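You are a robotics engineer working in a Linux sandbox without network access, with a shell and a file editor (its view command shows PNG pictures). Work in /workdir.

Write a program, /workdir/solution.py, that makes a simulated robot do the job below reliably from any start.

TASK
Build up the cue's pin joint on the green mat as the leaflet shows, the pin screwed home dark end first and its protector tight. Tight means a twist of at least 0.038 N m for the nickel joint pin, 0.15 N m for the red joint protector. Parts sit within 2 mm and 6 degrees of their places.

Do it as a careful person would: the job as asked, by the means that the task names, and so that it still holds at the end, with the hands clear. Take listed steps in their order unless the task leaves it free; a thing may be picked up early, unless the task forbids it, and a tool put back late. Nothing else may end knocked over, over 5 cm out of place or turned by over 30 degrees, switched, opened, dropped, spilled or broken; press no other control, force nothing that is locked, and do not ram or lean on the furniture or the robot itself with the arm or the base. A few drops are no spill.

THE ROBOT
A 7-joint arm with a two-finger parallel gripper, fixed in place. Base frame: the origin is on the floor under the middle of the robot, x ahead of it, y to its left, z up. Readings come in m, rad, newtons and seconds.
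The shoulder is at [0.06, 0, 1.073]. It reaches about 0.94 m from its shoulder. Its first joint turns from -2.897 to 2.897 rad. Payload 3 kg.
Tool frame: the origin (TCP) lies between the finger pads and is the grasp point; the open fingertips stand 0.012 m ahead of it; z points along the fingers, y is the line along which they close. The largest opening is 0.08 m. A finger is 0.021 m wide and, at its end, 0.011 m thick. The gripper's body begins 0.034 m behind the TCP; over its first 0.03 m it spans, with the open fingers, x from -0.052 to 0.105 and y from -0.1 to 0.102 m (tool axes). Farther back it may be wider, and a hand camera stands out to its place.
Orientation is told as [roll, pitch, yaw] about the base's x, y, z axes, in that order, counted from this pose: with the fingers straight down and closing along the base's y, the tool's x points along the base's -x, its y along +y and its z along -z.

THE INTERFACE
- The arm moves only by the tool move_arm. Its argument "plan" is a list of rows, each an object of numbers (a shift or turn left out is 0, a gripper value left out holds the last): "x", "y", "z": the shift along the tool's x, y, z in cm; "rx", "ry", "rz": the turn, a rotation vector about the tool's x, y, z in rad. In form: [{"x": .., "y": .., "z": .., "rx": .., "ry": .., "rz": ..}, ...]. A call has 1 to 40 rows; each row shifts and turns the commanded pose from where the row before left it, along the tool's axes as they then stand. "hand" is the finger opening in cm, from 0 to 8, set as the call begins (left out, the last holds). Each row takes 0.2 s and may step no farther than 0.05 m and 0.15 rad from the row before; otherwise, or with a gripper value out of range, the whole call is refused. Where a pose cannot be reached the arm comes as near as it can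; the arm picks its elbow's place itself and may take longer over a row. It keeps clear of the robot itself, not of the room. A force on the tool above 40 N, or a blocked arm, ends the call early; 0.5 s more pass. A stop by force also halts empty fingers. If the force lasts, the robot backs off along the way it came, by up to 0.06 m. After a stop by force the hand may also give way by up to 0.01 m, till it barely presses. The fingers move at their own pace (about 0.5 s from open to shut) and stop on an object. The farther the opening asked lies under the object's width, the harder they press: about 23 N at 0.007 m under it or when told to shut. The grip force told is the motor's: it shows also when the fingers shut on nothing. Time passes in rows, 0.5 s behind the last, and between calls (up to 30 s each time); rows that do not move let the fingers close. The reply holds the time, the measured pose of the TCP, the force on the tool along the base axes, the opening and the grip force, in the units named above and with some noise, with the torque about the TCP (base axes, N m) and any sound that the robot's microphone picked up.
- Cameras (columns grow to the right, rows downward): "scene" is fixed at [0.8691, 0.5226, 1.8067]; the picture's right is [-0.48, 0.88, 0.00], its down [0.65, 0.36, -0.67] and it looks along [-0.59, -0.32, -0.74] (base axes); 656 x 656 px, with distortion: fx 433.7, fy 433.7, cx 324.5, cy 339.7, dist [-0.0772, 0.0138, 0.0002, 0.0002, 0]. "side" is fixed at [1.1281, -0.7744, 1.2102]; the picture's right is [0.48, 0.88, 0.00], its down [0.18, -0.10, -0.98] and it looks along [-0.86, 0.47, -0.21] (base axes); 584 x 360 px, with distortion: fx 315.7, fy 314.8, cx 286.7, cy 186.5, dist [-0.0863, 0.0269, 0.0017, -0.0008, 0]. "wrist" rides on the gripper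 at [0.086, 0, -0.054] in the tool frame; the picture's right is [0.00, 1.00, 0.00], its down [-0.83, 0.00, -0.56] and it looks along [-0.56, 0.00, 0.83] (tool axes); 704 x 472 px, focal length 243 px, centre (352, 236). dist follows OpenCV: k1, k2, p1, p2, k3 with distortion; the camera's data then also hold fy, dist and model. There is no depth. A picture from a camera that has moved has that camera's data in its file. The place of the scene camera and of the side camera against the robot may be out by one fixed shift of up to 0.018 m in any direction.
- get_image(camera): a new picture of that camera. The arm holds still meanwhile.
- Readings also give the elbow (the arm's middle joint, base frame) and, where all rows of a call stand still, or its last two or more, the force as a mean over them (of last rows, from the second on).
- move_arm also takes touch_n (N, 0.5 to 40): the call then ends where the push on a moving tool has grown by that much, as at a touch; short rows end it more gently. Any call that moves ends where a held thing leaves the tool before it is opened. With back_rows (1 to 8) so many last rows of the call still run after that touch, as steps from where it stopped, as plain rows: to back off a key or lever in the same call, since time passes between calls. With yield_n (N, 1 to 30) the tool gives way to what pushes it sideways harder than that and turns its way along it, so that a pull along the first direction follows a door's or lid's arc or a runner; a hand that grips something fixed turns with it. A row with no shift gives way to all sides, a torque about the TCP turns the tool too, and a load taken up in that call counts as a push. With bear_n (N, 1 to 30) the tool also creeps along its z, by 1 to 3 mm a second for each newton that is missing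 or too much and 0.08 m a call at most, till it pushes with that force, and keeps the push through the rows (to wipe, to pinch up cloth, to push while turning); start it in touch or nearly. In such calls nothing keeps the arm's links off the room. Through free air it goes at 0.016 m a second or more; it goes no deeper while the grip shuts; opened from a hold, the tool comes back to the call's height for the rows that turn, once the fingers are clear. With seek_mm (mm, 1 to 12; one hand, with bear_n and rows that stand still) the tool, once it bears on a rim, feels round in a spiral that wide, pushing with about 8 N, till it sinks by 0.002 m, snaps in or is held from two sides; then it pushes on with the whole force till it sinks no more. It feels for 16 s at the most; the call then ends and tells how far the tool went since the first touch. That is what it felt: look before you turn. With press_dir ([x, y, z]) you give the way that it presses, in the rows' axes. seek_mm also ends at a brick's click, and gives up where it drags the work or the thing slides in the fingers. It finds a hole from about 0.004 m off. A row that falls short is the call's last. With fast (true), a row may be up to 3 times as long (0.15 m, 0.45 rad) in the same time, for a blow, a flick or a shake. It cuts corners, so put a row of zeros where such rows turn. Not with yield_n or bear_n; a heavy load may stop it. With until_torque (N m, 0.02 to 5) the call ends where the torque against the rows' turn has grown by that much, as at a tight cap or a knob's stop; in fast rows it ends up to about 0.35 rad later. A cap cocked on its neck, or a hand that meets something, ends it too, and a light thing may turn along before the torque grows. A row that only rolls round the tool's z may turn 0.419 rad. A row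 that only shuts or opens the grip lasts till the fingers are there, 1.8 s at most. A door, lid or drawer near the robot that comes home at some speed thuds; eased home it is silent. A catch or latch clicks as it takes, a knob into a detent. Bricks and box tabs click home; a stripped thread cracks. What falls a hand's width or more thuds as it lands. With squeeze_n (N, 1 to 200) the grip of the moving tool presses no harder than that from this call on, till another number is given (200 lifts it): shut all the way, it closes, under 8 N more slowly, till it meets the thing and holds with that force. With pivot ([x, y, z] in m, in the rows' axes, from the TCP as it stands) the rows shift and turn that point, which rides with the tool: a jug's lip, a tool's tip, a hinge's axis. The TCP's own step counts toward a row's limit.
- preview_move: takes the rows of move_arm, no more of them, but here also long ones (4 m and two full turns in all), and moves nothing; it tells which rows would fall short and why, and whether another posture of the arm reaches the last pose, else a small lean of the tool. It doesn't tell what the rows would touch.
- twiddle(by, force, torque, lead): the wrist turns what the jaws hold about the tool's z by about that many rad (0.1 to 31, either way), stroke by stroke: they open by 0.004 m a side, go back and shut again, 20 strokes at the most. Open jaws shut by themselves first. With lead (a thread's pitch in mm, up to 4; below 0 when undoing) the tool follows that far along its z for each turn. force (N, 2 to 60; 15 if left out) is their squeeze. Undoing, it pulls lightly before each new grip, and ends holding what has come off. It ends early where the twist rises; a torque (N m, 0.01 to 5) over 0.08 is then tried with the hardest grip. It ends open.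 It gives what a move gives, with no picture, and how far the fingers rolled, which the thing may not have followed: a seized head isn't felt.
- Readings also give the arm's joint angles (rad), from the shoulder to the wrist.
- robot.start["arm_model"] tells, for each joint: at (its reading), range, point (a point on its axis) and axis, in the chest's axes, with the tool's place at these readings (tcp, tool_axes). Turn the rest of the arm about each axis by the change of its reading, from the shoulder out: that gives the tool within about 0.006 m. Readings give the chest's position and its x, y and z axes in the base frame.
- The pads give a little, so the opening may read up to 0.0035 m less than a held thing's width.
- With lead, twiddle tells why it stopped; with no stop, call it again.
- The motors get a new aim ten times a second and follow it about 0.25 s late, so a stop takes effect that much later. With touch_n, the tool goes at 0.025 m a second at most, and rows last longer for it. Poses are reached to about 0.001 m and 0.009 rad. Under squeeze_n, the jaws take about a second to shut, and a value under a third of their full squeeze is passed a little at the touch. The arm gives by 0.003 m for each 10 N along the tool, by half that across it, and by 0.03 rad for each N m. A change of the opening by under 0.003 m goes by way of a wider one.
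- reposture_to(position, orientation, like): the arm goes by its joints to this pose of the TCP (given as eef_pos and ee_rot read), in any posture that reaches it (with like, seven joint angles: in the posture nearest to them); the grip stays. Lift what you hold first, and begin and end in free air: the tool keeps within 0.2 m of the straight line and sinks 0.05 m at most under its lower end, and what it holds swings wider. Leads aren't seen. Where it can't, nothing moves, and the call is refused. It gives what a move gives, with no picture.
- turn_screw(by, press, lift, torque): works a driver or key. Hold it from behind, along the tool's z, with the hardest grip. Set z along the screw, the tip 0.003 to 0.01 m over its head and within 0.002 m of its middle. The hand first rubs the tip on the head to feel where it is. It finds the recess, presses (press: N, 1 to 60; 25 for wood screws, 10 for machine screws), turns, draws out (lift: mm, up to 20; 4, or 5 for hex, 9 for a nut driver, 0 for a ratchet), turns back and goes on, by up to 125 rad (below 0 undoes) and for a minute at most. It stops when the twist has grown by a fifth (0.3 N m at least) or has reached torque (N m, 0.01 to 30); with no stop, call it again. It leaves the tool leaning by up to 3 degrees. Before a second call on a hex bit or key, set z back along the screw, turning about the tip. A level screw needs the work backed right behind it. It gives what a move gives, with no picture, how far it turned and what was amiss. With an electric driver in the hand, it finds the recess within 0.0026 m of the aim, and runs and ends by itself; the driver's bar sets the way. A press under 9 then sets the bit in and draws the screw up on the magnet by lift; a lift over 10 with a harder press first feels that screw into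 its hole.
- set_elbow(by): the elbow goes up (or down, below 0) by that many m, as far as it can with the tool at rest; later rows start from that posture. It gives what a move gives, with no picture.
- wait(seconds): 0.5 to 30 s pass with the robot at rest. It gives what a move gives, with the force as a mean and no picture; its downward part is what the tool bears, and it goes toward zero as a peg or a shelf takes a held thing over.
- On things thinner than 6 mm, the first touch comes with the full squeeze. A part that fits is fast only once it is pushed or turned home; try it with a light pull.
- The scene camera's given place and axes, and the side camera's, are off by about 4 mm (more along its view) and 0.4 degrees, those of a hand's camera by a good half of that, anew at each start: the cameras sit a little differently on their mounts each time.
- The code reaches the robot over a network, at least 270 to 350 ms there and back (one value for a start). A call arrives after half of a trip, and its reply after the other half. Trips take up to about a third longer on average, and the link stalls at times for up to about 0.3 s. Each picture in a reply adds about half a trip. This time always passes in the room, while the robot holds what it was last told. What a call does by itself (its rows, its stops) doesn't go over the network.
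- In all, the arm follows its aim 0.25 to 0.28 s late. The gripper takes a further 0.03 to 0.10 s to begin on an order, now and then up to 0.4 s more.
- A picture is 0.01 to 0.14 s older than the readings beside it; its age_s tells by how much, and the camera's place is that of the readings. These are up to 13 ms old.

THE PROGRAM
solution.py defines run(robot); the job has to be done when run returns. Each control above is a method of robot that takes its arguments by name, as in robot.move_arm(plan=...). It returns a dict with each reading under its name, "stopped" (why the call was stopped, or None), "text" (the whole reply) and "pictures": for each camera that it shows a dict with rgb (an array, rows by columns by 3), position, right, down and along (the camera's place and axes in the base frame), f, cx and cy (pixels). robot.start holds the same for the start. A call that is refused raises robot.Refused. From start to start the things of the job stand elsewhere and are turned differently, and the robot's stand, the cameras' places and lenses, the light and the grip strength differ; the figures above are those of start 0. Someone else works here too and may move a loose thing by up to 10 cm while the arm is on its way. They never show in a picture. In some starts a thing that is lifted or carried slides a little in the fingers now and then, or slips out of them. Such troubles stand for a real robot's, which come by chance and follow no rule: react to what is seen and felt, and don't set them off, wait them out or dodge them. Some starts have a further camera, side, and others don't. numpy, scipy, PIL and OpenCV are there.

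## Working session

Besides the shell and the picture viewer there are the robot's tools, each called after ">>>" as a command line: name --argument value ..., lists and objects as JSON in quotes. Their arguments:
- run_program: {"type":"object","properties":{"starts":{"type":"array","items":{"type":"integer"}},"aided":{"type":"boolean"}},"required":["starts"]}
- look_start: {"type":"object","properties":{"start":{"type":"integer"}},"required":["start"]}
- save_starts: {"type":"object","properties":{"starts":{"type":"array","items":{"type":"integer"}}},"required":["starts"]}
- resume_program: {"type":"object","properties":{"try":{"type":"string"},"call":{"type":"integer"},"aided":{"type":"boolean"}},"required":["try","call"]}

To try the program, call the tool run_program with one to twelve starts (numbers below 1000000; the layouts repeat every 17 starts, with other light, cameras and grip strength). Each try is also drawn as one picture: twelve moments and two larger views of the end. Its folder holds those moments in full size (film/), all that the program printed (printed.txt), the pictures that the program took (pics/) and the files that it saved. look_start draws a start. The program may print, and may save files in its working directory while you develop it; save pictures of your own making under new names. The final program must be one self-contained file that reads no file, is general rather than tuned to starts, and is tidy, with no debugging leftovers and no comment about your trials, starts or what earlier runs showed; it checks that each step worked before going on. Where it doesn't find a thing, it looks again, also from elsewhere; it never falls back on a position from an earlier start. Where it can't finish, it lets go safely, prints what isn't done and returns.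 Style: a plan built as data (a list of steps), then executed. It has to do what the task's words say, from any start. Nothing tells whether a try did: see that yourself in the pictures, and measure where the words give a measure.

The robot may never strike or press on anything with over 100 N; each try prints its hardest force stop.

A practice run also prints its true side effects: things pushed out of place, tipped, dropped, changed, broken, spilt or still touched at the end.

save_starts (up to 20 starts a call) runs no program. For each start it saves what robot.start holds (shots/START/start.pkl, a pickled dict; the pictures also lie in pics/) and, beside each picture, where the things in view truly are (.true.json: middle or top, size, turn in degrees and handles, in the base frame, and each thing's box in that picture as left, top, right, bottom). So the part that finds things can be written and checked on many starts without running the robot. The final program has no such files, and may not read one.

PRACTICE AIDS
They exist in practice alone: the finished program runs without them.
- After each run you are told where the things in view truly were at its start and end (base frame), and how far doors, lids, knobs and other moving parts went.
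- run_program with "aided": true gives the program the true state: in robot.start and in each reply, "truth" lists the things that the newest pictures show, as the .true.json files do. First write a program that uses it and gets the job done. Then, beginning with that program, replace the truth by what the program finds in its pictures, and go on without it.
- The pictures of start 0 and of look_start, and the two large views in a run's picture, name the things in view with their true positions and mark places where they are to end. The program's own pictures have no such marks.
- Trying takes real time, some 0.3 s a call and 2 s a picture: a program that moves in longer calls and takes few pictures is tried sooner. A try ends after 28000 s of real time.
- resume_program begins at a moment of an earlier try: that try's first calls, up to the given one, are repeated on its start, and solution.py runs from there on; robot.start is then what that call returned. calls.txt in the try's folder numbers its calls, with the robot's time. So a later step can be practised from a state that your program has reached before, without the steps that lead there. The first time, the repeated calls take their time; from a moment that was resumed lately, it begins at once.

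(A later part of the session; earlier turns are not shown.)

```bash
cd /workdir && cat src/f_arm.py src/g_grasp.py
```

```text
# --------------------------------------------------------------------------
# The arm, its hand and its camera
# --------------------------------------------------------------------------

SHOULDER = np.array([0.06, 0.0, 1.073])
TIP = 12 * MM
FULL_OPENING = 80 * MM
YAW_MIDDLE, YAW_PLAY = 0.78, 2.85
BULGES, BULGE_RADIUS = np.array([(0, 55.5, -78), (0, -53.5, -84)]) * MM, 55.5 * MM


def hand_boxes(opening, closed):
    """Boxes (low and high corner) that hold the hand as it closes from one opening to another.

    The first two are the fingertips.
    """
    inner, outer = closed / 2 / MM, opening / 2 / MM
    fingers = [((-10.5, inner, -8), (10.5, outer + 14, 12)), ((-10.5, inner, -20), (10.5, outer + 20, -8)),
               ((-10.5, inner, -34), (10.5, outer + 27, -20))]
    boxes = [np.sort(np.multiply(box, [1, side, 1]), 0) for box in fingers for side in (1, -1)]
    boxes += [((-32, -104, -100), (32, 104, -34)), ((-54, -17, -81), (0, 17, -45)),
              ((26, -14, -98), (80, 14, -62)), ((72, -14, -84), (107, 14, -49)), ((-55, -90, -250), (55, 55, -100))]
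    return np.array(boxes, float) * MM


def box_corners(boxes):
    picks = np.array(list(np.ndindex(2, 2, 2)))
    return boxes[:, picks, np.arange(3)]


def hand_points(opening):
    """Points on the outside of the hand; the first sixteen are those of the fingertips."""
    ways = unit([way for way in product((-1, 0, 1), repeat=3) if any(way)])
    bulges = BULGES[:, None] + 1.05 * BULGE_RADIUS * ways
    return np.concatenate([box_corners(hand_boxes(opening, 0.0)).reshape(-1, 3), *bulges])


def pad_edges(opening):
    """Edges of the finger pads that the hand camera sees, in the tool frame."""
    half = opening / 2 / MM
    segments = np.array([[(8.7, 2, 9.1), (8.7, 11, 9.1)], [(-8.7, 2, -5.65), (-8.7, 8, -5.65)],
                         [(8.7, 9.27, -5), (8.7, 9.27, 8.5)], [(8.7, 14.14, -4), (8.7, 14.14, 8)],
                         [(8, 8.28, -5.65), (-8, 8.28, -5.65)]]) + (0, half, 0)
    return straight_edges(np.concatenate([segments, segments * [1, -1, 1]]) * MM, 1.5 * MM)


def bearing_of(point):
    return float(np.arctan2(point[1] - SHOULDER[1], point[0] - SHOULDER[0]))


def wrist_yaw(pose):
    """A pose's yaw, counted so that a change between two of them stays in the wrist's range."""
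    middle = bearing_of(pose.origin) + YAW_MIDDLE
    return middle + wrap(pose.yaw - middle)


def within_reach(pose):
    """Whether the arm's length and the wrist's range allow a pose."""
    ray = pose.to_world([0, 0, -0.21]) - SHOULDER
    along = ray @ pose.axes[:, 2]
    stretch = np.hypot(np.sqrt(ray @ ray - along ** 2) - 0.088, along)
    play = YAW_PLAY - 0.5 * tilt_of(pose.axes[:, 2])
    return stretch < 0.710 and abs(wrist_yaw(pose) - bearing_of(pose.origin) - YAW_MIDDLE) < play


def poses_between(start, goal, step, angle=0.14):
    """Poses on the straight way from start (left out) to goal, at most a step and an angle apart."""
    yaws = wrist_yaw(start), wrist_yaw(goal)
    leans = [turn(-yaw * UP) @ pose.axes for yaw, pose in zip(yaws, (start, goal))]
    tipping, shift = rotation_between(*leans), goal.origin - start.origin
    swing = np.linalg.norm(tipping) + abs(yaws[1] - yaws[0])
    count = int(np.ceil(max(np.linalg.norm(shift) / step, swing / angle, 1)))
    return [Frame(start.origin + share * shift,
                  turn(np.interp(share, (0, 1), yaws) * UP) @ leans[0] @ turn(share * tipping))
            for share in np.arange(1, count + 1) / count]


class Arm:
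    """Moves the hand to poses in the base frame and takes calibrated pictures."""

    def __init__(self, robot):
        self.robot, self.reading = robot, robot.start
        self.aim = self.pose
        self.given_mounts, self.mount, self.roll = [], None, None

    @property
    def pose(self):
        axes = Rotation.from_euler("xyz", self.reading["ee_rot"]).as_matrix() @ FINGERS_DOWN
        return Frame(np.array(self.reading["eef_pos"], float), axes)

    @property
    def opening(self):
        return self.reading["grip_width"]

    def call(self, control, **arguments):
        """Use a control after which the arm's aim is where it stands; tells why it stopped, if it did."""
        self.reading = getattr(self.robot, control)(**arguments)
        self.aim = self.pose
        return self.reading["stopped"]

    def rows(self, goals, step, angle=0.14):
        """The rows that lead through goals, with a rest at each."""
        poses = [self.aim]
        for goal in goals:
            poses += poses_between(poses[-1], goal, step, angle) + [goal]
        changes = [np.append(100 * a.to_local(b.origin), rotation_between(a.axes, b.axes))
                   for a, b in zip(poses, poses[1:])]
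        return [dict(zip(("x", "y", "z", "rx", "ry", "rz"), change.tolist())) for change in changes]

    def can_reach(self, *goals):
        reply = self.robot.preview_move(plan=self.rows(goals, 0.3, 0.45))
        return "would fall short" not in reply

    def go(self, *goals, step=0.04, **options):
        """Move through poses in free air."""
        rows = self.rows(goals, step)
        for first in range(0, len(rows), 40):
            stopped = self.call("move_arm", plan=rows[first:first + 40], **options)
            if stopped:
                raise Trouble(f"a move was stopped ({stopped})")
        self.arrive(goals[-1])

    def arrive(self, goal):
        """Take a goal as the aim, drawn toward the readings so that their noise averages out."""
        miss, twist = self.pose.origin - goal.origin, rotation_between(goal.axes, self.pose.axes)
        if np.linalg.norm(miss) > 8 * MM or np.linalg.norm(twist) > 0.05:
            raise Trouble("the hand did not get to its goal")
        self.aim = Frame(goal.origin + miss * [0.3, 0.3, 0.2], goal.axes @ turn(0.3 * twist))

    def feel_toward(self, goal, force, step):
        """Move straight toward a pose until a touch; tells whether there was one."""
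        start, way = self.aim, unit(goal.origin - self.aim.origin)
        rows = self.rows([goal], max(step, np.linalg.norm(goal.origin - start.origin) / 38))
        if not self.call("move_arm", plan=rows, touch_n=force):
            self.arrive(goal)
            return False
        self.aim = start.shifted(way * (way @ (self.pose.origin - start.origin)))
        return True

    def press(self, force, rows, **options):
        """Bear down on the spot with a force."""
        down = (-UP @ self.aim.axes).tolist()
        return self.call("move_arm", plan=[{}] * rows, bear_n=force, press_dir=down, **options)

    def touch_down(self, pose):
        """Feel for the surface and stay just clear of it, since fingers that drag on it jam.

        Tells whether the hand then stands at the height of a pose.
        """
        touched = self.feel_toward(pose.shifted(-3 * MM * UP), 1.5, 0.35 * MM)
        aim = self.aim
        if touched:
            self.press(1.5, 4)
            for lift in (1.1 * MM, 0.5 * MM, 0.5 * MM):
                self.call("move_arm", plan=self.rows([self.aim.shifted(lift * UP)], 1.0) + [{}] * 4)
                if self.reading["mean force"][2] < 0.4:
                    break
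        self.aim = aim.at_height(self.pose.origin[2])
        return abs(self.aim.origin[2] - pose.origin[2]) < 3 * MM

    def set_fingers(self, opening):
        aim = self.aim
        if not self.call("move_arm", plan=[{}] * 3, hand=100 * opening):
            self.aim = aim

    def shoot(self):
        """A picture of the hand camera, as given."""
        picture = self.robot.get_image(camera="wrist")["pictures"]["wrist"]
        self.given_mounts.append(self.pose.inverse().compose(camera_of(picture)))
        return picture

    def given_mount(self):
        return Frame(np.mean([mount.origin for mount in self.given_mounts], 0),
                     Rotation.from_matrix([mount.axes for mount in self.given_mounts]).mean().as_matrix())

    def calibrate(self, pictures):
        """Find the camera's true place on the hand from the open fingers in its pictures."""
        given = self.given_mount()
        views = [View(picture, given) for picture in pictures]
        points, steps = pad_edges(self.opening)

        def edges_at(changes, _):
            rolls = turn(changes[:, 3:] * given.axes[:, 2])
            return (points - given.origin - changes[:, None, :3]) @ rolls + given.origin, steps @ rolls

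        change, _ = fit_edges(views, edges_at, np.zeros(4), np.array([2.5, 2.5, 2.5, 4]) * MM)
        self.roll = turn([0, 0, change[3]])
        self.mount = Frame(given.origin + change[:3], given.axes @ self.roll)

    def look(self):
        """A view from the hand camera with the hand masked, and the hand's pose in it."""
        picture = self.shoot()
        given = camera_of(picture)
        told = given.compose(self.given_mount().inverse())
        hand = Frame((told.origin + self.pose.origin) / 2, given.axes @ self.roll @ self.mount.axes.T)
        view = View(picture, hand.compose(self.mount))
        for corners in box_corners(hand_boxes(self.opening, self.opening)[:7]):
            view.hide(hand.to_world(corners))
        return view, hand
# --------------------------------------------------------------------------
# Choosing hand poses
# --------------------------------------------------------------------------

AMPLE_ROOM, LEAST_ROOM = 5 * MM, -1 * MM
MAKESHIFT = 9 * MM


@dataclass
class Grasp:
    """A hand pose about a part.

    Where low is set, the fingertips all but touch what the part rests on. A makeshift
    grasp serves only to move the part to a better place.
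    """
    pose: Frame
    opening: float
    cost: float
    low: bool = False
    makeshift: bool = False


class Room:
    """The space about a place on the bench that the hand may use."""

    def __init__(self, bench, things, place):
        self.station, self.leaflet = bench.station, bench.leaflet
        pegs = [Thing(HOLDER if x == HOLDER_PLACE else PEG, np.array([x, 0, 0]), UP).out_of(bench.board)
                for x in PEG_PLACES]
        points = np.concatenate([bench.board.to_world(BOARD.top_points(4 * MM)),
                                 bench.station.to_world(CLAMP.top_points(4 * MM))]
                                + [thing.skin() for thing in pegs + things])
        self.points = points[np.linalg.norm((points - place)[:, :2], axis=1) < 0.2]
        self.half_width = max(0.22, abs(self.station.to_local(place)[0]) + 0.03)

    def clearance(self, pose, opening, closed):
        """The least gap between the hand and what stands about, the fingertips' support left out."""
        x, y, height = self.station.to_local(pose.to_world(hand_points(opening))).T
        aside = np.abs(x) - self.half_width
        gaps = [np.min(np.interp(x, *self.leaflet) + 0.65 * height - y), np.min(np.maximum(-aside, height - 0.03)),
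                np.min(np.maximum(0.075 - aside, height - 0.17)), height[16:].min() - 2 * MM]
        if min(gaps) < LEAST_ROOM:
            return min(gaps)
        local, boxes = pose.to_local(self.points)[:, None], hand_boxes(opening, closed)
        apart = np.maximum(boxes[:, 0] - local, local - boxes[:, 1]).max(-1)
        support = (local[:, 0, 2] > TIP - 2 * MM) | (self.points[:, 2] < self.station.origin[2] + height.min() + 2 * MM)
        apart[support, :2] = AMPLE_ROOM
        return min(*gaps, apart.min(), np.linalg.norm(local - BULGES, axis=-1).min() - BULGE_RADIUS, AMPLE_ROOM)

    def ranked(self, grasps, closed):
        """Grasps that have room, those with most room for their cost first."""
        rated = []
        for grasp in sorted(grasps, key=lambda grasp: grasp.cost):
            if sum(worth > AMPLE_ROOM - grasp.cost for worth, _ in rated) > 5:
                break
            if within_reach(grasp.pose):
                room = self.clearance(grasp.pose, grasp.opening, closed)
                rated += [(room - grasp.cost, grasp)] * bool(room > LEAST_ROOM)
        return [grasp for _, grasp in sorted(rated, key=lambda pair: -pair[0])]

    def best(self, grasps, closed, reachable):
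        for grasp in self.ranked(grasps, closed)[:40]:
            if reachable(grasp.pose):
                return grasp
        raise Trouble("the hand has no room there")


def awkwardness(pose):
    """A small cost for turning the wrist far from where the camera faces outward."""
    return 0.25 * MM * abs(wrap(pose.yaw - bearing_of(pose.origin) - 0.3))


def hand_directions(thing, makeshift):
    """Hand axes that close across a thing, each with a cost."""
    level = across(thing.axis)[0] if tilt_of(thing.axis) > 0.01 else np.array([0.0, 1.0, 0.0])
    axes, skews, spins = [thing.axis], [0.0], np.arange(48) * np.pi / 24
    if thing.lying:
        axes += [-thing.axis] * (thing.shape not in SCREWED)
        spins = np.add.outer((0, np.pi), (-0.15, 0, 0.15)).ravel()
        pitches = {-1.15: 0.0, 0.8: 0.5, 0.95: 1.5, -1.3: 2.5, 1.1: 3.0, 1.25: 4.0}
        if makeshift:
            axes, skews = [thing.axis], np.arange(-2, 3) * 0.15
            pitches = {way * (np.pi / 2 + lean): 2 * abs(lean) for way in (-1, 1) for lean in np.arange(-3, 4) * 0.25}
    elif thing.shape.thin and tilt_of(thing.axis) > 0.3:
        spins = np.add.outer((0, np.pi), np.arange(-3, 4) * 0.2).ravel()
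        pitches = {pitch: 5 * abs(pitch) for pitch in np.arange(-4, 5) * (0.2 if makeshift else 0.1)}
    else:
        pitches = {0.0: 0.0, 0.15: 2.0, -0.15: 2.0}
        if makeshift:
            pitches = {0.3: 0.0, -0.3: 0.0, -0.45: 1.0, -0.6: 2.0}
        elif not thing.shape.thin:
            pitches.update({0.35: 4.0, -0.35: 4.0})
    for axis, skew, spin, (pitch, cost) in product(axes, skews, spins, pitches.items()):
        closing = turn(spin * axis) @ level
        hand = turn(skew * UP) @ np.column_stack([np.cross(closing, -axis), closing, -axis]) @ turn([0, -pitch, 0])
        if hand[2, 2] < -0.5:
            yield hand, (cost + 10 * abs(closing[2]) + 10 * abs(skew)) * MM + MAKESHIFT * makeshift


def grasps_for(thing, bench, makeshift=False):
    """Ways to hold a thing, each as deep as the bench and the board let the fingertips go."""
    shape = thing.shape
    spot = thing.centre + thing.axis * (10 * MM if shape is PIN else 0.0)
    asides = np.linspace(-1, 1, 9) * (8.4 if makeshift else 7.2) * MM
    aheads = np.array([2, 4, 6, 8, 9, 10, 10.6, 11.2] + [11.6] * makeshift) * MM
    holds = np.stack(np.meshgrid(asides, [0.0], aheads), -1)[0]
    plays = (14 * MM, 0.0), (7 * MM, 1.2 * MM)
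    for (hand, cost), (play, tight) in product(hand_directions(thing, makeshift), plays):
        opening = 2 * shape.radius + play + 21 * MM * abs(hand[:, 1] @ thing.axis)
        tips = np.array([(x, side * y, TIP) for x in np.linspace(-10.5, 10.5, 8) * MM for side in (-1, 1)
                         for y in (shape.radius, opening / 2 + 12 * MM)]) @ hand.T
        origins = spot - holds @ hand.T
        points = origins[:, :, None] + tips
        gaps = np.min(points[..., 2] - bench.floor(points), -1) - 0.4 * MM
        for row in np.flatnonzero(gaps.max(1) > 0):
            depth = np.argmax(gaps[row] > 0)
            gap = gaps[row, depth]
            low = bool(gap < 2.1 * MM)
            pose = Frame(origins[row, depth] - UP * gap * low, hand)
            aside, _, ahead = pose.to_local(spot)
            shallow = 1.5 * max(0.0, ahead - 9.5 * MM) + 0.2 * max(0.0, ahead - 5 * MM)
            yield Grasp(pose, opening, cost + tight + 0.5 * abs(aside) + shallow + awkwardness(pose), low, makeshift)


def free_spots(bench):
    """Points of the mat, those farthest from everything else first."""
    x, y = np.meshgrid(np.arange(-0.14, 0.141, 0.02), np.arange(-0.19, 0.0, 0.02))
    spots = bench.station.to_world(np.column_stack([x.flat, y.flat, 0 * x.ravel()]))
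    standing = Room(bench, bench.others(None), spots.mean(0)).points
    gaps = np.linalg.norm(spots[:, None, :2] - standing[:, :2], axis=-1) - 0.5 * (standing[:, 2] - spots[0, 2])
    return spots[np.argsort(-gaps.min(1))]


def resting_pose(held, axes, spot):
    """The hand pose with given axes in which a held thing or the fingertips touch the bench, over a spot."""
    tips = box_corners(hand_boxes(2 * held.shape.radius, 2 * held.shape.radius)[:2]).reshape(-1, 3)
    lowest = np.min(np.concatenate([held.skin(), tips]) @ axes[2])
    return Frame(spot - axes @ held.centre, axes).at_height(spot[2] - lowest)


def centred(held):
    """A thing in the tool frame as the fingers align it: midway between them, square to their travel."""
    return replace(held, centre=held.centre * [1, 0, 1], axis=unit(held.axis * [1, 0, 1]))


def upright_pose(held, yaw, foot):
    """The hand pose, turned to a yaw, in which a held thing stands upright with its foot at a point."""
    axes = hand_axes(yaw, np.arctan2(-held.axis[0], -held.axis[2]))
    return Frame(foot - axes @ held.foot, axes)
```

```bash
cd /workdir && cat src/h_job.py
```

```text
# --------------------------------------------------------------------------
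# The job
# --------------------------------------------------------------------------

@dataclass(frozen=True)
class Fit:
    """Heights of a part's foot over the bench: where it meets the cue, where it comes to rest, where it belongs."""
    meets: float
    rests: float
    home: float
    torque: float = 0.0


THREAD_PITCH, THREAD_TRAVEL = 2.54, 10.2 * MM
PIN_HOME = 44 * MM
FITS = {
    BLACK: Fit(CUE_HEIGHT, SHOULDER_HEIGHT, SHOULDER_HEIGHT),
    PURPLE: Fit(CUE_HEIGHT, SHOULDER_HEIGHT + 4 * MM, SHOULDER_HEIGHT + 4 * MM),
    BRASS: Fit(CUE_HEIGHT, SHOULDER_HEIGHT + 10 * MM, SHOULDER_HEIGHT + 10 * MM),
    COLLAR: Fit(CUE_HEIGHT, SHOULDER_HEIGHT + 14 * MM, SHOULDER_HEIGHT + 14 * MM),
    PIN: Fit(CUE_HEIGHT, PIN_HOME + THREAD_TRAVEL, PIN_HOME, 0.06),
    PROTECTOR: Fit(PIN_HOME + PIN.length + 2 * MM, CUE_HEIGHT + 1 * MM + THREAD_TRAVEL, CUE_HEIGHT + 1 * MM, 0.2),
}

CHANGED = 0.2

# Camera places (x, y, height) and yaws in the station's frame, counted from its y axis.
SURVEY = [((0.16, 0.0, 0.26), 2.1), ((0.13, -0.25, 0.25), 0.25), ((0.0, -0.17, 0.25), 0.0),
          ((-0.13, -0.25, 0.25), -0.25), ((-0.16, 0.0, 0.26), -2.0)]

# Offsets, along and across the camera's view, at which a part is offered to the cue, in rounds.
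OFFERS = MM * np.array([[(0, 0), (0, 0), (0, 0), (-1, 0), (1, 0)],
                        [(0, 0), (-2, 0), (2, 0), (0, 1), (0, -1)],
                        [(0, 0), (-3, 0), (3, 0), (-4.5, 0), (4.5, 0)]])


class Job:
    """The steps of the job, and what they know between them."""

    def __init__(self, robot):
        self.arm = Arm(robot)
        self.start_pictures = robot.start["pictures"]
        self.station = self.bench = self.tone = self.cue = None
        self.surveys, self.candidates = 0, {}
        self.fitted = []
        self.tried = {}
        self.grasp = self.held = None
        self.cue_view = self.screw_height = None

    # ---- getting about

    def on_cue(self, height):
        return self.cue + height * UP

    def cruise_height(self, pose):
        """A height at which the hand, so turned, and what it holds pass over everything."""
        points = hand_points(FULL_OPENING)
        if self.held:
            points = np.concatenate([points, self.held.skin()])
        on_cue = [shape for shape in self.tried if not (self.held and shape is self.held.shape)]
        tallest = max([0.09] + [FITS[shape].rests + shape.length for shape in on_cue])
        lean = np.hypot(*pose.axes[:2, 2])
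        return self.station.origin[2] + max(tallest + 0.02 - np.min(points @ pose.axes[2]), 0.13 + 0.04 * lean)

    def drawn_in(self, pose, far_edge):
        """A pose moved, if need be, over the mat and well into the arm's reach."""
        place = self.station.to_world(np.clip(self.station.to_local(pose.origin),
                                              (-0.15, -0.26, 0), (0.15, far_edge, 1)))
        ray = (place - SHOULDER) * [1, 1, 0]
        return Frame(place - unit(ray) * max(0.0, np.linalg.norm(ray) - 0.76), pose.axes)

    def way_to(self, goal):
        """Poses that lead up and across to above a goal, turning only over the middle of the mat."""
        ends = self.arm.aim, goal
        height = max(map(self.cruise_height, ends))
        way = [pose.at_height(max(height, pose.origin[2])) for pose in ends]
        if np.linalg.norm(rotation_between(ends[0].axes, goal.axes)) > 0.3:
            leaning = min(-pose.axes[2, 2] for pose in ends) < 0.9
            way[1:1] = [self.drawn_in(pose, -0.08 if leaning else 0.0) for pose in way]
        return way

    def reachable(self, goal):
        return self.arm.can_reach(*self.way_to(goal), goal)

    def travel(self, goal):
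        self.arm.go(*self.way_to(goal))
        self.approach(goal)

    def approach(self, goal):
        """Go straight to a pose, gently, with nothing to be touched on the way."""
        if np.linalg.norm(goal.origin - self.arm.aim.origin) > 2 * MM and self.arm.feel_toward(goal, 3, 4 * MM):
            raise Trouble("the hand met something on its way down")

    def rise(self):
        aim = self.arm.aim
        self.arm.go(aim.at_height(max(self.cruise_height(aim), aim.origin[2])), step=0.012)

    def room_about(self, place, shape, with_cue):
        things = self.bench.others(shape)
        if with_cue:
            things += [self.as_fitted(SHAFT, CLAMP.height), self.as_fitted(TENON, SHOULDER_HEIGHT)]
            things += [self.as_fitted(fitted, FITS[fitted].home) for fitted in self.fitted]
        return Room(self.bench, things, place)

    def as_fitted(self, shape, foot_height):
        return Thing(shape, self.on_cue(foot_height + shape.length / 2), UP)

    # ---- looking

    def look(self):
        view, hand = self.arm.look()
        if self.tone is not None:
            view.balance(self.tone)
        return view, hand

    def look_from(self, camera, yaw):
        axes = hand_axes(yaw)
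        pose = self.drawn_in(Frame(camera - axes @ self.arm.mount.origin, axes), 0.0)
        self.arm.go(*self.way_to(pose))
        return self.look()[0]

    def look_round(self, point, turns):
        """Close views of a point on the bench from several sides."""
        above = np.append(point[:2], self.station.origin[2] + 0.19)
        yaws = bearing_of(point) + np.array(turns)
        return [self.look_from(above - 0.11 * heading(yaw), yaw) for yaw in yaws]

    def find_work_place(self):
        """Find the mat and the clamp from high up, first where the start's pictures show the mat."""
        start = self.arm.pose
        height = start.origin[2] - 0.3
        guesses = [rough_mat(View(picture), height) for picture in self.start_pictures.values()]
        targets = [guess[0] for guess in guesses if guess][:1]
        targets += [SHOULDER * [1, 1, 0] + 0.55 * heading(bearing_of(start.origin) + swing) + (height + 0.12) * UP
                    for swing in (0.0, 0.8, 1.6, 0.8, 0.0, -0.8, -1.6)]
        for _ in range(10):
            if not targets:
                break
            target = targets.pop(0)
            yaw = bearing_of(target)
            over = Frame(target - 0.09 * heading(yaw), hand_axes(yaw)).at_height(max(start.origin[2], target[2] + 0.33))
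            pictures = []
            for side in (-0.07, 0.0, 0.07):
                self.arm.go(over.shifted(side * over.axes[:, 1]))
                pictures.append(self.arm.shoot())
            views = [View(picture) for picture in pictures]
            rough = rough_mat(views[1], height)
            self.station = rough and find_station(views, *rough)
            if self.station:
                return self.arm.calibrate(pictures)
            if rough and np.linalg.norm(rough[0] - target) > 0.05:
                targets.insert(0, rough[0])
        raise Trouble("the green mat with the clamp is not to be seen")

    def survey(self):
        """Look over the mat from five sides, each time from other places, and find the board and the loose parts."""
        self.arm.set_fingers(FULL_OPENING)
        self.tone = None
        aside = 0.035 * heading(2.4 * self.surveys) * (self.surveys > 0)
        self.surveys += 1
        views = [self.look_from(self.station.to_world(camera + aside), self.station.yaw + np.pi / 2 + yaw)
                 for camera, yaw in SURVEY]
        if self.cue is None:
            self.station = refine_station(views, self.station, 2 * MM)
        self.tone = mat_tone(views, self.station)
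        for view in views:
            view.balance(self.tone)
        board = find_board(views[1:] + views[:1], self.station)
        if board is None:
            raise Trouble("the parts board is not to be seen")
        self.bench = Bench(self.station, board, leaflet_foot(views, self.station))
        round_places = self.bench.round_places(views, 12)
        self.candidates = {}
        for shape in (PROTECTOR, COLLAR, PURPLE, BLACK, BRASS, PIN):
            if shape not in self.fitted:
                self.candidates[shape] = self.bench.candidates(views, shape, round_places)
                self.bench.parts.update({shape: thing for thing in self.candidates[shape][:1]})
        if self.cue is None:
            self.cue = find_cue(views + self.look_round(self.station.origin, (-0.6, 1.4, 0.4)), self.station)
            self.cue_view = self.look_at_cue()

    def sides_of(self, thing):
        """Turns from which to look at a part: at its ends and its side, or from two new sides if it is upright."""
        if tilt_of(thing.axis) < 0.01:
            return np.array([-0.5, 1.1]) + (1.1, 0.0, -1.1, 2.0)[self.surveys % 4]
        end_on = (np.arctan2(thing.axis[1], thing.axis[0]) - bearing_of(thing.centre) + 2.36) % np.pi - 2.36
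        return np.clip(end_on + np.arange(3) * np.pi / 2, -1.9, 3.4)

    def inspect(self, shape):
        """Look closely at what the survey took for a part, and return the part."""
        if shape not in self.candidates:
            self.survey()
        candidates = self.candidates.pop(shape)
        best = max(map(self.bench.rating, candidates), default=0.0)
        for thing in candidates:
            if self.bench.rating(thing) < max(best - 0.1, 0.3):
                break
            views = self.look_round(thing.centre, self.sides_of(thing))
            thing = self.bench.settle(views, thing)
            if self.bench.rating(thing) > (FOUND_SCORE if shape is PIN else SURE_SCORE):
                self.bench.parts[shape] = foot_first(views, thing)
                return self.bench.parts[shape]
        raise Trouble(f"the {shape.name} is not to be seen")

    def cue_shift(self, view):
        """How far from its known place a view shows the cue."""
        things = [self.as_fitted(shape, FITS[shape].home).reshaped(CLOSE_UP[shape])
                  for shape in self.fitted if shape not in SCREWED][-2:]
        things += [self.as_fitted(SHAFT, CLAMP.height)]
        things += [self.as_fitted(TENON, SHOULDER_HEIGHT)] * (COLLAR not in self.fitted)
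        edges = [tube_edges(thing.shape, thing.centre[None], thing.axis[None], view.camera.origin) for thing in things]
        edges.append(placed_edges(CLAMP.edges(3 * MM), np.append(self.cue, self.station.yaw)[None]))
        points, steps = (np.concatenate(both, 1) for both in zip(*edges))
        return fit_edges([view], lambda shifts, _: (points + shifts[:, None], steps),
                         np.zeros(3), [1.5 * MM, 1.5 * MM, 1 * MM])[0]

    def look_at_cue(self):
        """A view of the cue, always from the same place, with its camera set right by the cue."""
        view, = self.look_round(self.cue, [0.4])
        view.camera = view.camera.shifted(-self.cue_shift(view))
        return view

    def sees_screw(self, shape, height):
        """Whether a screwed part stands on the cue, near a height; notes how high its foot is."""
        views = self.look_round(self.cue, (-0.2, 0.9))
        seen = refit(views, self.as_fitted(shape, height), [0.5 * MM, 0.5 * MM, 5 * MM, 0, 0], blurs=(2.0, 1.0, 0))
        self.screw_height = seen.foot[2] - self.cue[2]
        return seen.score > FOUND_SCORE

    def has_arrived(self, shape):
        """Whether a part is seen at rest on the cue: a tube shows by the change where its top belongs."""
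        fit = FITS[shape]
        if shape in SCREWED:
            return self.sees_screw(shape, fit.rests) and self.screw_height < fit.rests + 5 * MM
        view = self.look_at_cue()
        angles = bearing_of(self.cue) + 0.4 + np.pi + np.linspace(-1.8, 1.8, 25)
        face = self.on_cue(fit.home + shape.length) + 9.7 * MM * np.array([heading(angle) for angle in angles])
        before, now = (seen.read(seen.tone, face)[0] for seen in (self.cue_view, view))
        if np.mean(np.linalg.norm(now - before, axis=-1)) < CHANGED:
            return False
        self.cue_view = view
        return True

    # ---- handling

    def holds(self, shape):
        return abs(self.arm.opening - (2 * shape.radius - 1.2 * MM)) < 2.5 * MM

    def choose_grasp(self, thing):
        """The best way to take a part, preferring one not yet tried."""
        tried = self.tried.setdefault(thing.shape, [])
        grasps = [*grasps_for(thing, self.bench), *grasps_for(thing, self.bench, makeshift=True)]
        for grasp, other in product(grasps, tried):
            grasp.cost += 4 * MM * (np.linalg.norm(rotation_between(grasp.pose.axes, other.pose.axes)) < 0.3)
        room = self.room_about(thing.centre, thing.shape, with_cue=True)
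        return room.best(grasps, 2 * thing.shape.radius - 2 * MM, self.reachable)

    def pick(self, shape):
        thing = self.inspect(shape)
        grasp = self.choose_grasp(thing)
        self.tried[shape].append(grasp)
        self.arm.set_fingers(grasp.opening)
        self.travel(grasp.pose.shifted(0.03 * UP))
        seen = refit([self.look()[0]], thing, [2 * MM, 2 * MM, 0, 0, 0])
        if seen.score < FOUND_SCORE - 0.05 or np.linalg.norm(seen.centre - thing.centre) > 4 * MM:
            self.tried[shape].pop()
            raise Trouble(f"the {shape.name} is no longer where it was")
        self.approach(grasp.pose.shifted(4 * MM * grasp.low * UP))
        if grasp.low and not self.arm.touch_down(grasp.pose):
            raise Trouble(f"the fingertips do not get down beside the {shape.name}")
        self.arm.set_fingers(0.0)
        if not self.holds(shape):
            self.arm.set_fingers(grasp.opening)
            raise Trouble(f"the fingers did not get the {shape.name}")
        self.grasp, self.held = grasp, centred(thing.within(grasp.pose))
        if shape not in SCREWED and self.held.axis[2] > 0:
            self.held.axis = -self.held.axis
        self.draw_from_under(thing)
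        self.rise()
        del self.bench.parts[shape]

    def draw_from_under(self, thing):
        """Slide a held part clear of any other that rests on it."""
        for other in self.bench.others(thing.shape):
            offset = other.centre - thing.centre
            overlap = thing.shape.radius + other.shape.radius - np.hypot(*offset[:2])
            if overlap > 1 * MM and offset[2] > 2 * MM:
                self.arm.feel_toward(self.arm.aim.shifted(-unit(offset * [1, 1, 0]) * (overlap + 4 * MM)), 4, 1 * MM)

    def better_place(self):
        """A pose in which to put the held part on the mat so that it can be taken well."""
        shape, opening = self.held.shape, self.grasp.opening
        for spot in free_spots(self.bench)[:24:4]:
            room = self.room_about(spot, shape, with_cue=True)
            poses = [resting_pose(self.held, turn(yaw * UP) @ self.grasp.pose.axes, spot)
                     for yaw in np.arange(12) * np.pi / 6]
            options = [Grasp(pose, opening, awkwardness(pose)) for pose in poses]
            for option in room.ranked(options, 2 * shape.radius):
                takes = room.ranked(grasps_for(self.held.out_of(option.pose), self.bench), 2 * shape.radius)
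                if (takes or not self.held.out_of(option.pose).lying) and self.reachable(option.pose):
                    return option.pose
        raise Trouble("the mat has no free spot")

    def set_down(self):
        """Put the held part on a free spot of the mat; the pin goes back into its holder if it came from there."""
        thing = self.held.out_of(self.grasp.pose)
        pose = self.grasp.pose if thing.shape is PIN and not thing.lying else self.better_place()
        self.arm.go(*self.way_to(pose))
        if not self.arm.feel_toward(pose.shifted(4 * MM * UP), 3, 4 * MM):
            self.arm.touch_down(pose)
        thing = self.held.out_of(pose)
        axis = thing.axis if thing.lying else UP
        self.candidates[thing.shape] = [Thing(thing.shape, self.bench.grounded(thing.shape, thing.centre, axis), axis, 1.0)]
        self.release(self.grasp.opening)

    def release(self, opening):
        self.arm.set_fingers(opening)
        self.grasp = self.held = None
        self.rise()

    def measure_held(self):
        """See how the held part sits in the fingers, its axis being upright."""
        shape = self.held.shape
        view, hand = self.look()
        if not self.holds(shape):
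            raise Trouble(f"the {shape.name} has slipped out")
        expected = self.held.out_of(hand).reshaped(CLOSE_UP[shape])
        kept, slid = (refit([view], expected, [2.5 * MM, 2.5 * MM, depth, 0, 0], blurs=(1.5, 0.7, 0))
                      for depth in (0, 3 * MM))
        seen = slid if slid.score > kept.score + 0.05 else kept
        self.held = centred(seen.reshaped(shape).within(hand))

    def learn_from_miss(self):
        """With the held part resting on the cue's end, see where the hand and the part truly are."""
        view, hand = self.look()
        held = self.held.out_of(hand)
        view.hide(replace(held, shape=replace(held.shape, radius=held.shape.radius + 2 * MM)).skin())
        shift = self.cue_shift(view)
        ray = unit(held.foot - view.camera.origin)
        gap = self.cue[2] + shift[2] + FITS[held.shape].meets - held.foot[2]
        slide = np.clip(gap * ray[2] / (ray[2] ** 2 + 0.03), -8 * MM, 8 * MM)
        self.held = centred(replace(held, centre=held.centre + slide * ray).within(hand))
        self.arm.aim = hand.shifted(-shift)

    def foot_height(self):
        return self.held.out_of(self.arm.pose).foot[2] - self.cue[2]

    def sink(self, force, rests, yield_n):
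        """Let the held part go down under a light push for as long as it will."""
        while True:
            before = self.foot_height()
            self.arm.press(force, 10, yield_n=yield_n)
            if not self.holds(self.held.shape):
                raise Trouble(f"the {self.held.shape.name} has slipped out")
            if self.foot_height() > before - 1.5 * MM or self.foot_height() < rests + 1 * MM:
                return

    def offer(self, yaw, offset):
        """Offer the held part to the cue at an offset; tells whether it went on."""
        fit = FITS[self.held.shape]
        pose = upright_pose(self.held, yaw, self.on_cue(fit.meets) + turn(yaw * UP) @ np.append(offset, 0.0))
        self.arm.go(pose.at_height(self.arm.aim.origin[2]))
        self.arm.feel_toward(pose.shifted(-9 * MM * UP), 1.5, 1.5 * MM)
        self.sink(2, fit.rests, 1)
        if self.foot_height() < fit.meets - 7 * MM:
            return True
        lift = 7 * MM + max(0.0, fit.meets - self.foot_height())
        self.learn_from_miss()
        self.arm.go(self.arm.aim.shifted(lift * UP), step=0.004)
        return False

    def insert(self):
        """Bring the held part to the cue and let it down as far as it goes without turning."""
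        shape = self.held.shape
        fit, opening = FITS[shape], 2 * shape.radius + 10 * MM
        seat = self.on_cue(fit.rests)
        poses = [upright_pose(self.held, yaw, seat) for yaw in self.station.yaw + np.arange(24) * np.pi / 12]
        room = self.room_about(seat, shape, with_cue=False)
        yaw = room.best([Grasp(pose, opening, awkwardness(pose)) for pose in poses], 0.0, self.reachable).pose.yaw
        askew = shape.thin and tilt_of(self.held.out_of(self.grasp.pose).axis) > 0.1
        for offsets in OFFERS[:1] if askew else OFFERS:
            self.arm.go(*self.way_to(upright_pose(self.held, yaw, self.on_cue(fit.meets + 0.03))))
            self.measure_held()
            self.approach(upright_pose(self.held, yaw, self.on_cue(fit.meets + 0.012)))
            if any(self.offer(yaw, offset) for offset in offsets):
                break
        else:
            raise Trouble(f"the {shape.name} does not go on")
        for force in (2, 4, 8):
            if self.foot_height() > fit.rests + 2 * MM:
                self.sink(force, fit.rests, 1.5)
        if self.foot_height() > fit.rests + 6 * MM:
            raise Trouble(f"the {shape.name} sticks")
        self.release(opening)

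    def put_on(self, shape):
        """Take a part to the cue, unless it got there at an earlier attempt, and see that it is on."""
        if not (self.tried.get(shape) and self.has_arrived(shape)):
            self.pick(shape)
            if self.grasp.makeshift:
                self.set_down()
                self.pick(shape)
            self.insert()
            if not self.has_arrived(shape):
                raise Trouble(f"the {shape.name} is not seen on the cue")
        self.fitted.append(shape)
        self.bench.parts.pop(shape, None)

    def take_hold(self, shape):
        """Grip a screwed part on the cue from above, letting it centre the hand."""
        spot = self.on_cue(self.screw_height + shape.length / 2 + (28 * MM if shape is PIN else 3 * MM))
        self.arm.set_fingers(2 * shape.radius + 16 * MM)
        self.travel(Frame(spot, hand_axes(bearing_of(spot) + YAW_MIDDLE)))
        self.arm.call("move_arm", plan=[{}] * 10, hand=0, yield_n=1.5)
        if not self.holds(shape):
            raise Trouble(f"the fingers did not get the {shape.name}")

    def confirm_home(self, shape):
        self.arm.set_fingers(2 * shape.radius + 16 * MM)
        self.rise()
        if not self.sees_screw(shape, FITS[shape].home + 2 * MM) or self.screw_height > FITS[shape].home + 2 * MM:
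            raise Trouble(f"the {shape.name} is not seen to be home")

    def screw_home(self, shape):
        self.take_hold(shape)
        for _ in range(3):
            if self.arm.call("twiddle", by=15, force=15, torque=FITS[shape].torque, lead=THREAD_PITCH):
                break
        self.confirm_home(shape)

    def tighten(self, shape):
        """Turn a part that is home until the wrist feels the twist asked for."""
        self.take_hold(shape)
        stopped = self.arm.call("move_arm", plan=[{"rz": 0.02}] * 40, until_torque=FITS[shape].torque)
        self.confirm_home(shape)
        if "torque" not in (stopped or ""):
            raise Trouble(f"the {shape.name} does not take the twist")

    def withdraw(self):
        clear = self.drawn_in(self.arm.aim, -0.12)
        self.arm.go(*self.way_to(clear.at_height(self.station.origin[2] + 0.25)))

    def let_go(self):
        """Put down what the hand holds, lift the empty hand and forget where the parts were."""
        self.candidates = {}
        if self.held and self.holds(self.held.shape):
            self.rise()
            self.set_down()
        elif self.station:
            self.release(self.arm.opening + 10 * MM * (self.arm.opening < 0.03))


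PLAN = [
    ("find the green mat", Job.find_work_place),
    ("find the parts", Job.survey),
    ("put on the black joint ring", Job.put_on, BLACK),
    ("put on the purple stitch ring", Job.put_on, PURPLE),
    ("put on the brass joint ring", Job.put_on, BRASS),
    ("put on the cream collar", Job.put_on, COLLAR),
    ("put in the pin, dark end first", Job.put_on, PIN),
    ("screw the pin home", Job.screw_home, PIN),
    ("tighten the pin", Job.tighten, PIN),
    ("put on the protector", Job.put_on, PROTECTOR),
    ("screw the protector home", Job.screw_home, PROTECTOR),
    ("tighten the protector", Job.tighten, PROTECTOR),
    ("take the hand away", Job.withdraw),
]
ATTEMPTS = 5


def attempt(robot, label, action, *arguments):
    """Run an action; tells whether it worked."""
    try:
        action(*arguments)
    except (Trouble, robot.Refused) as trouble:
        print(f"{label}: {trouble}")
        return False
    return True


def run(robot):
    job = Job(robot)
    for number, (label, action, *arguments) in enumerate(PLAN):
        for _ in range(ATTEMPTS):
            if attempt(robot, label, action, job, *arguments):
                break
            any(attempt(robot, "let go", job.let_go) for _ in range(3))
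        else:
            print("Not done: " + "; ".join(step[0] for step in PLAN[number:]))
            return
    print("The pin joint is built.")
```

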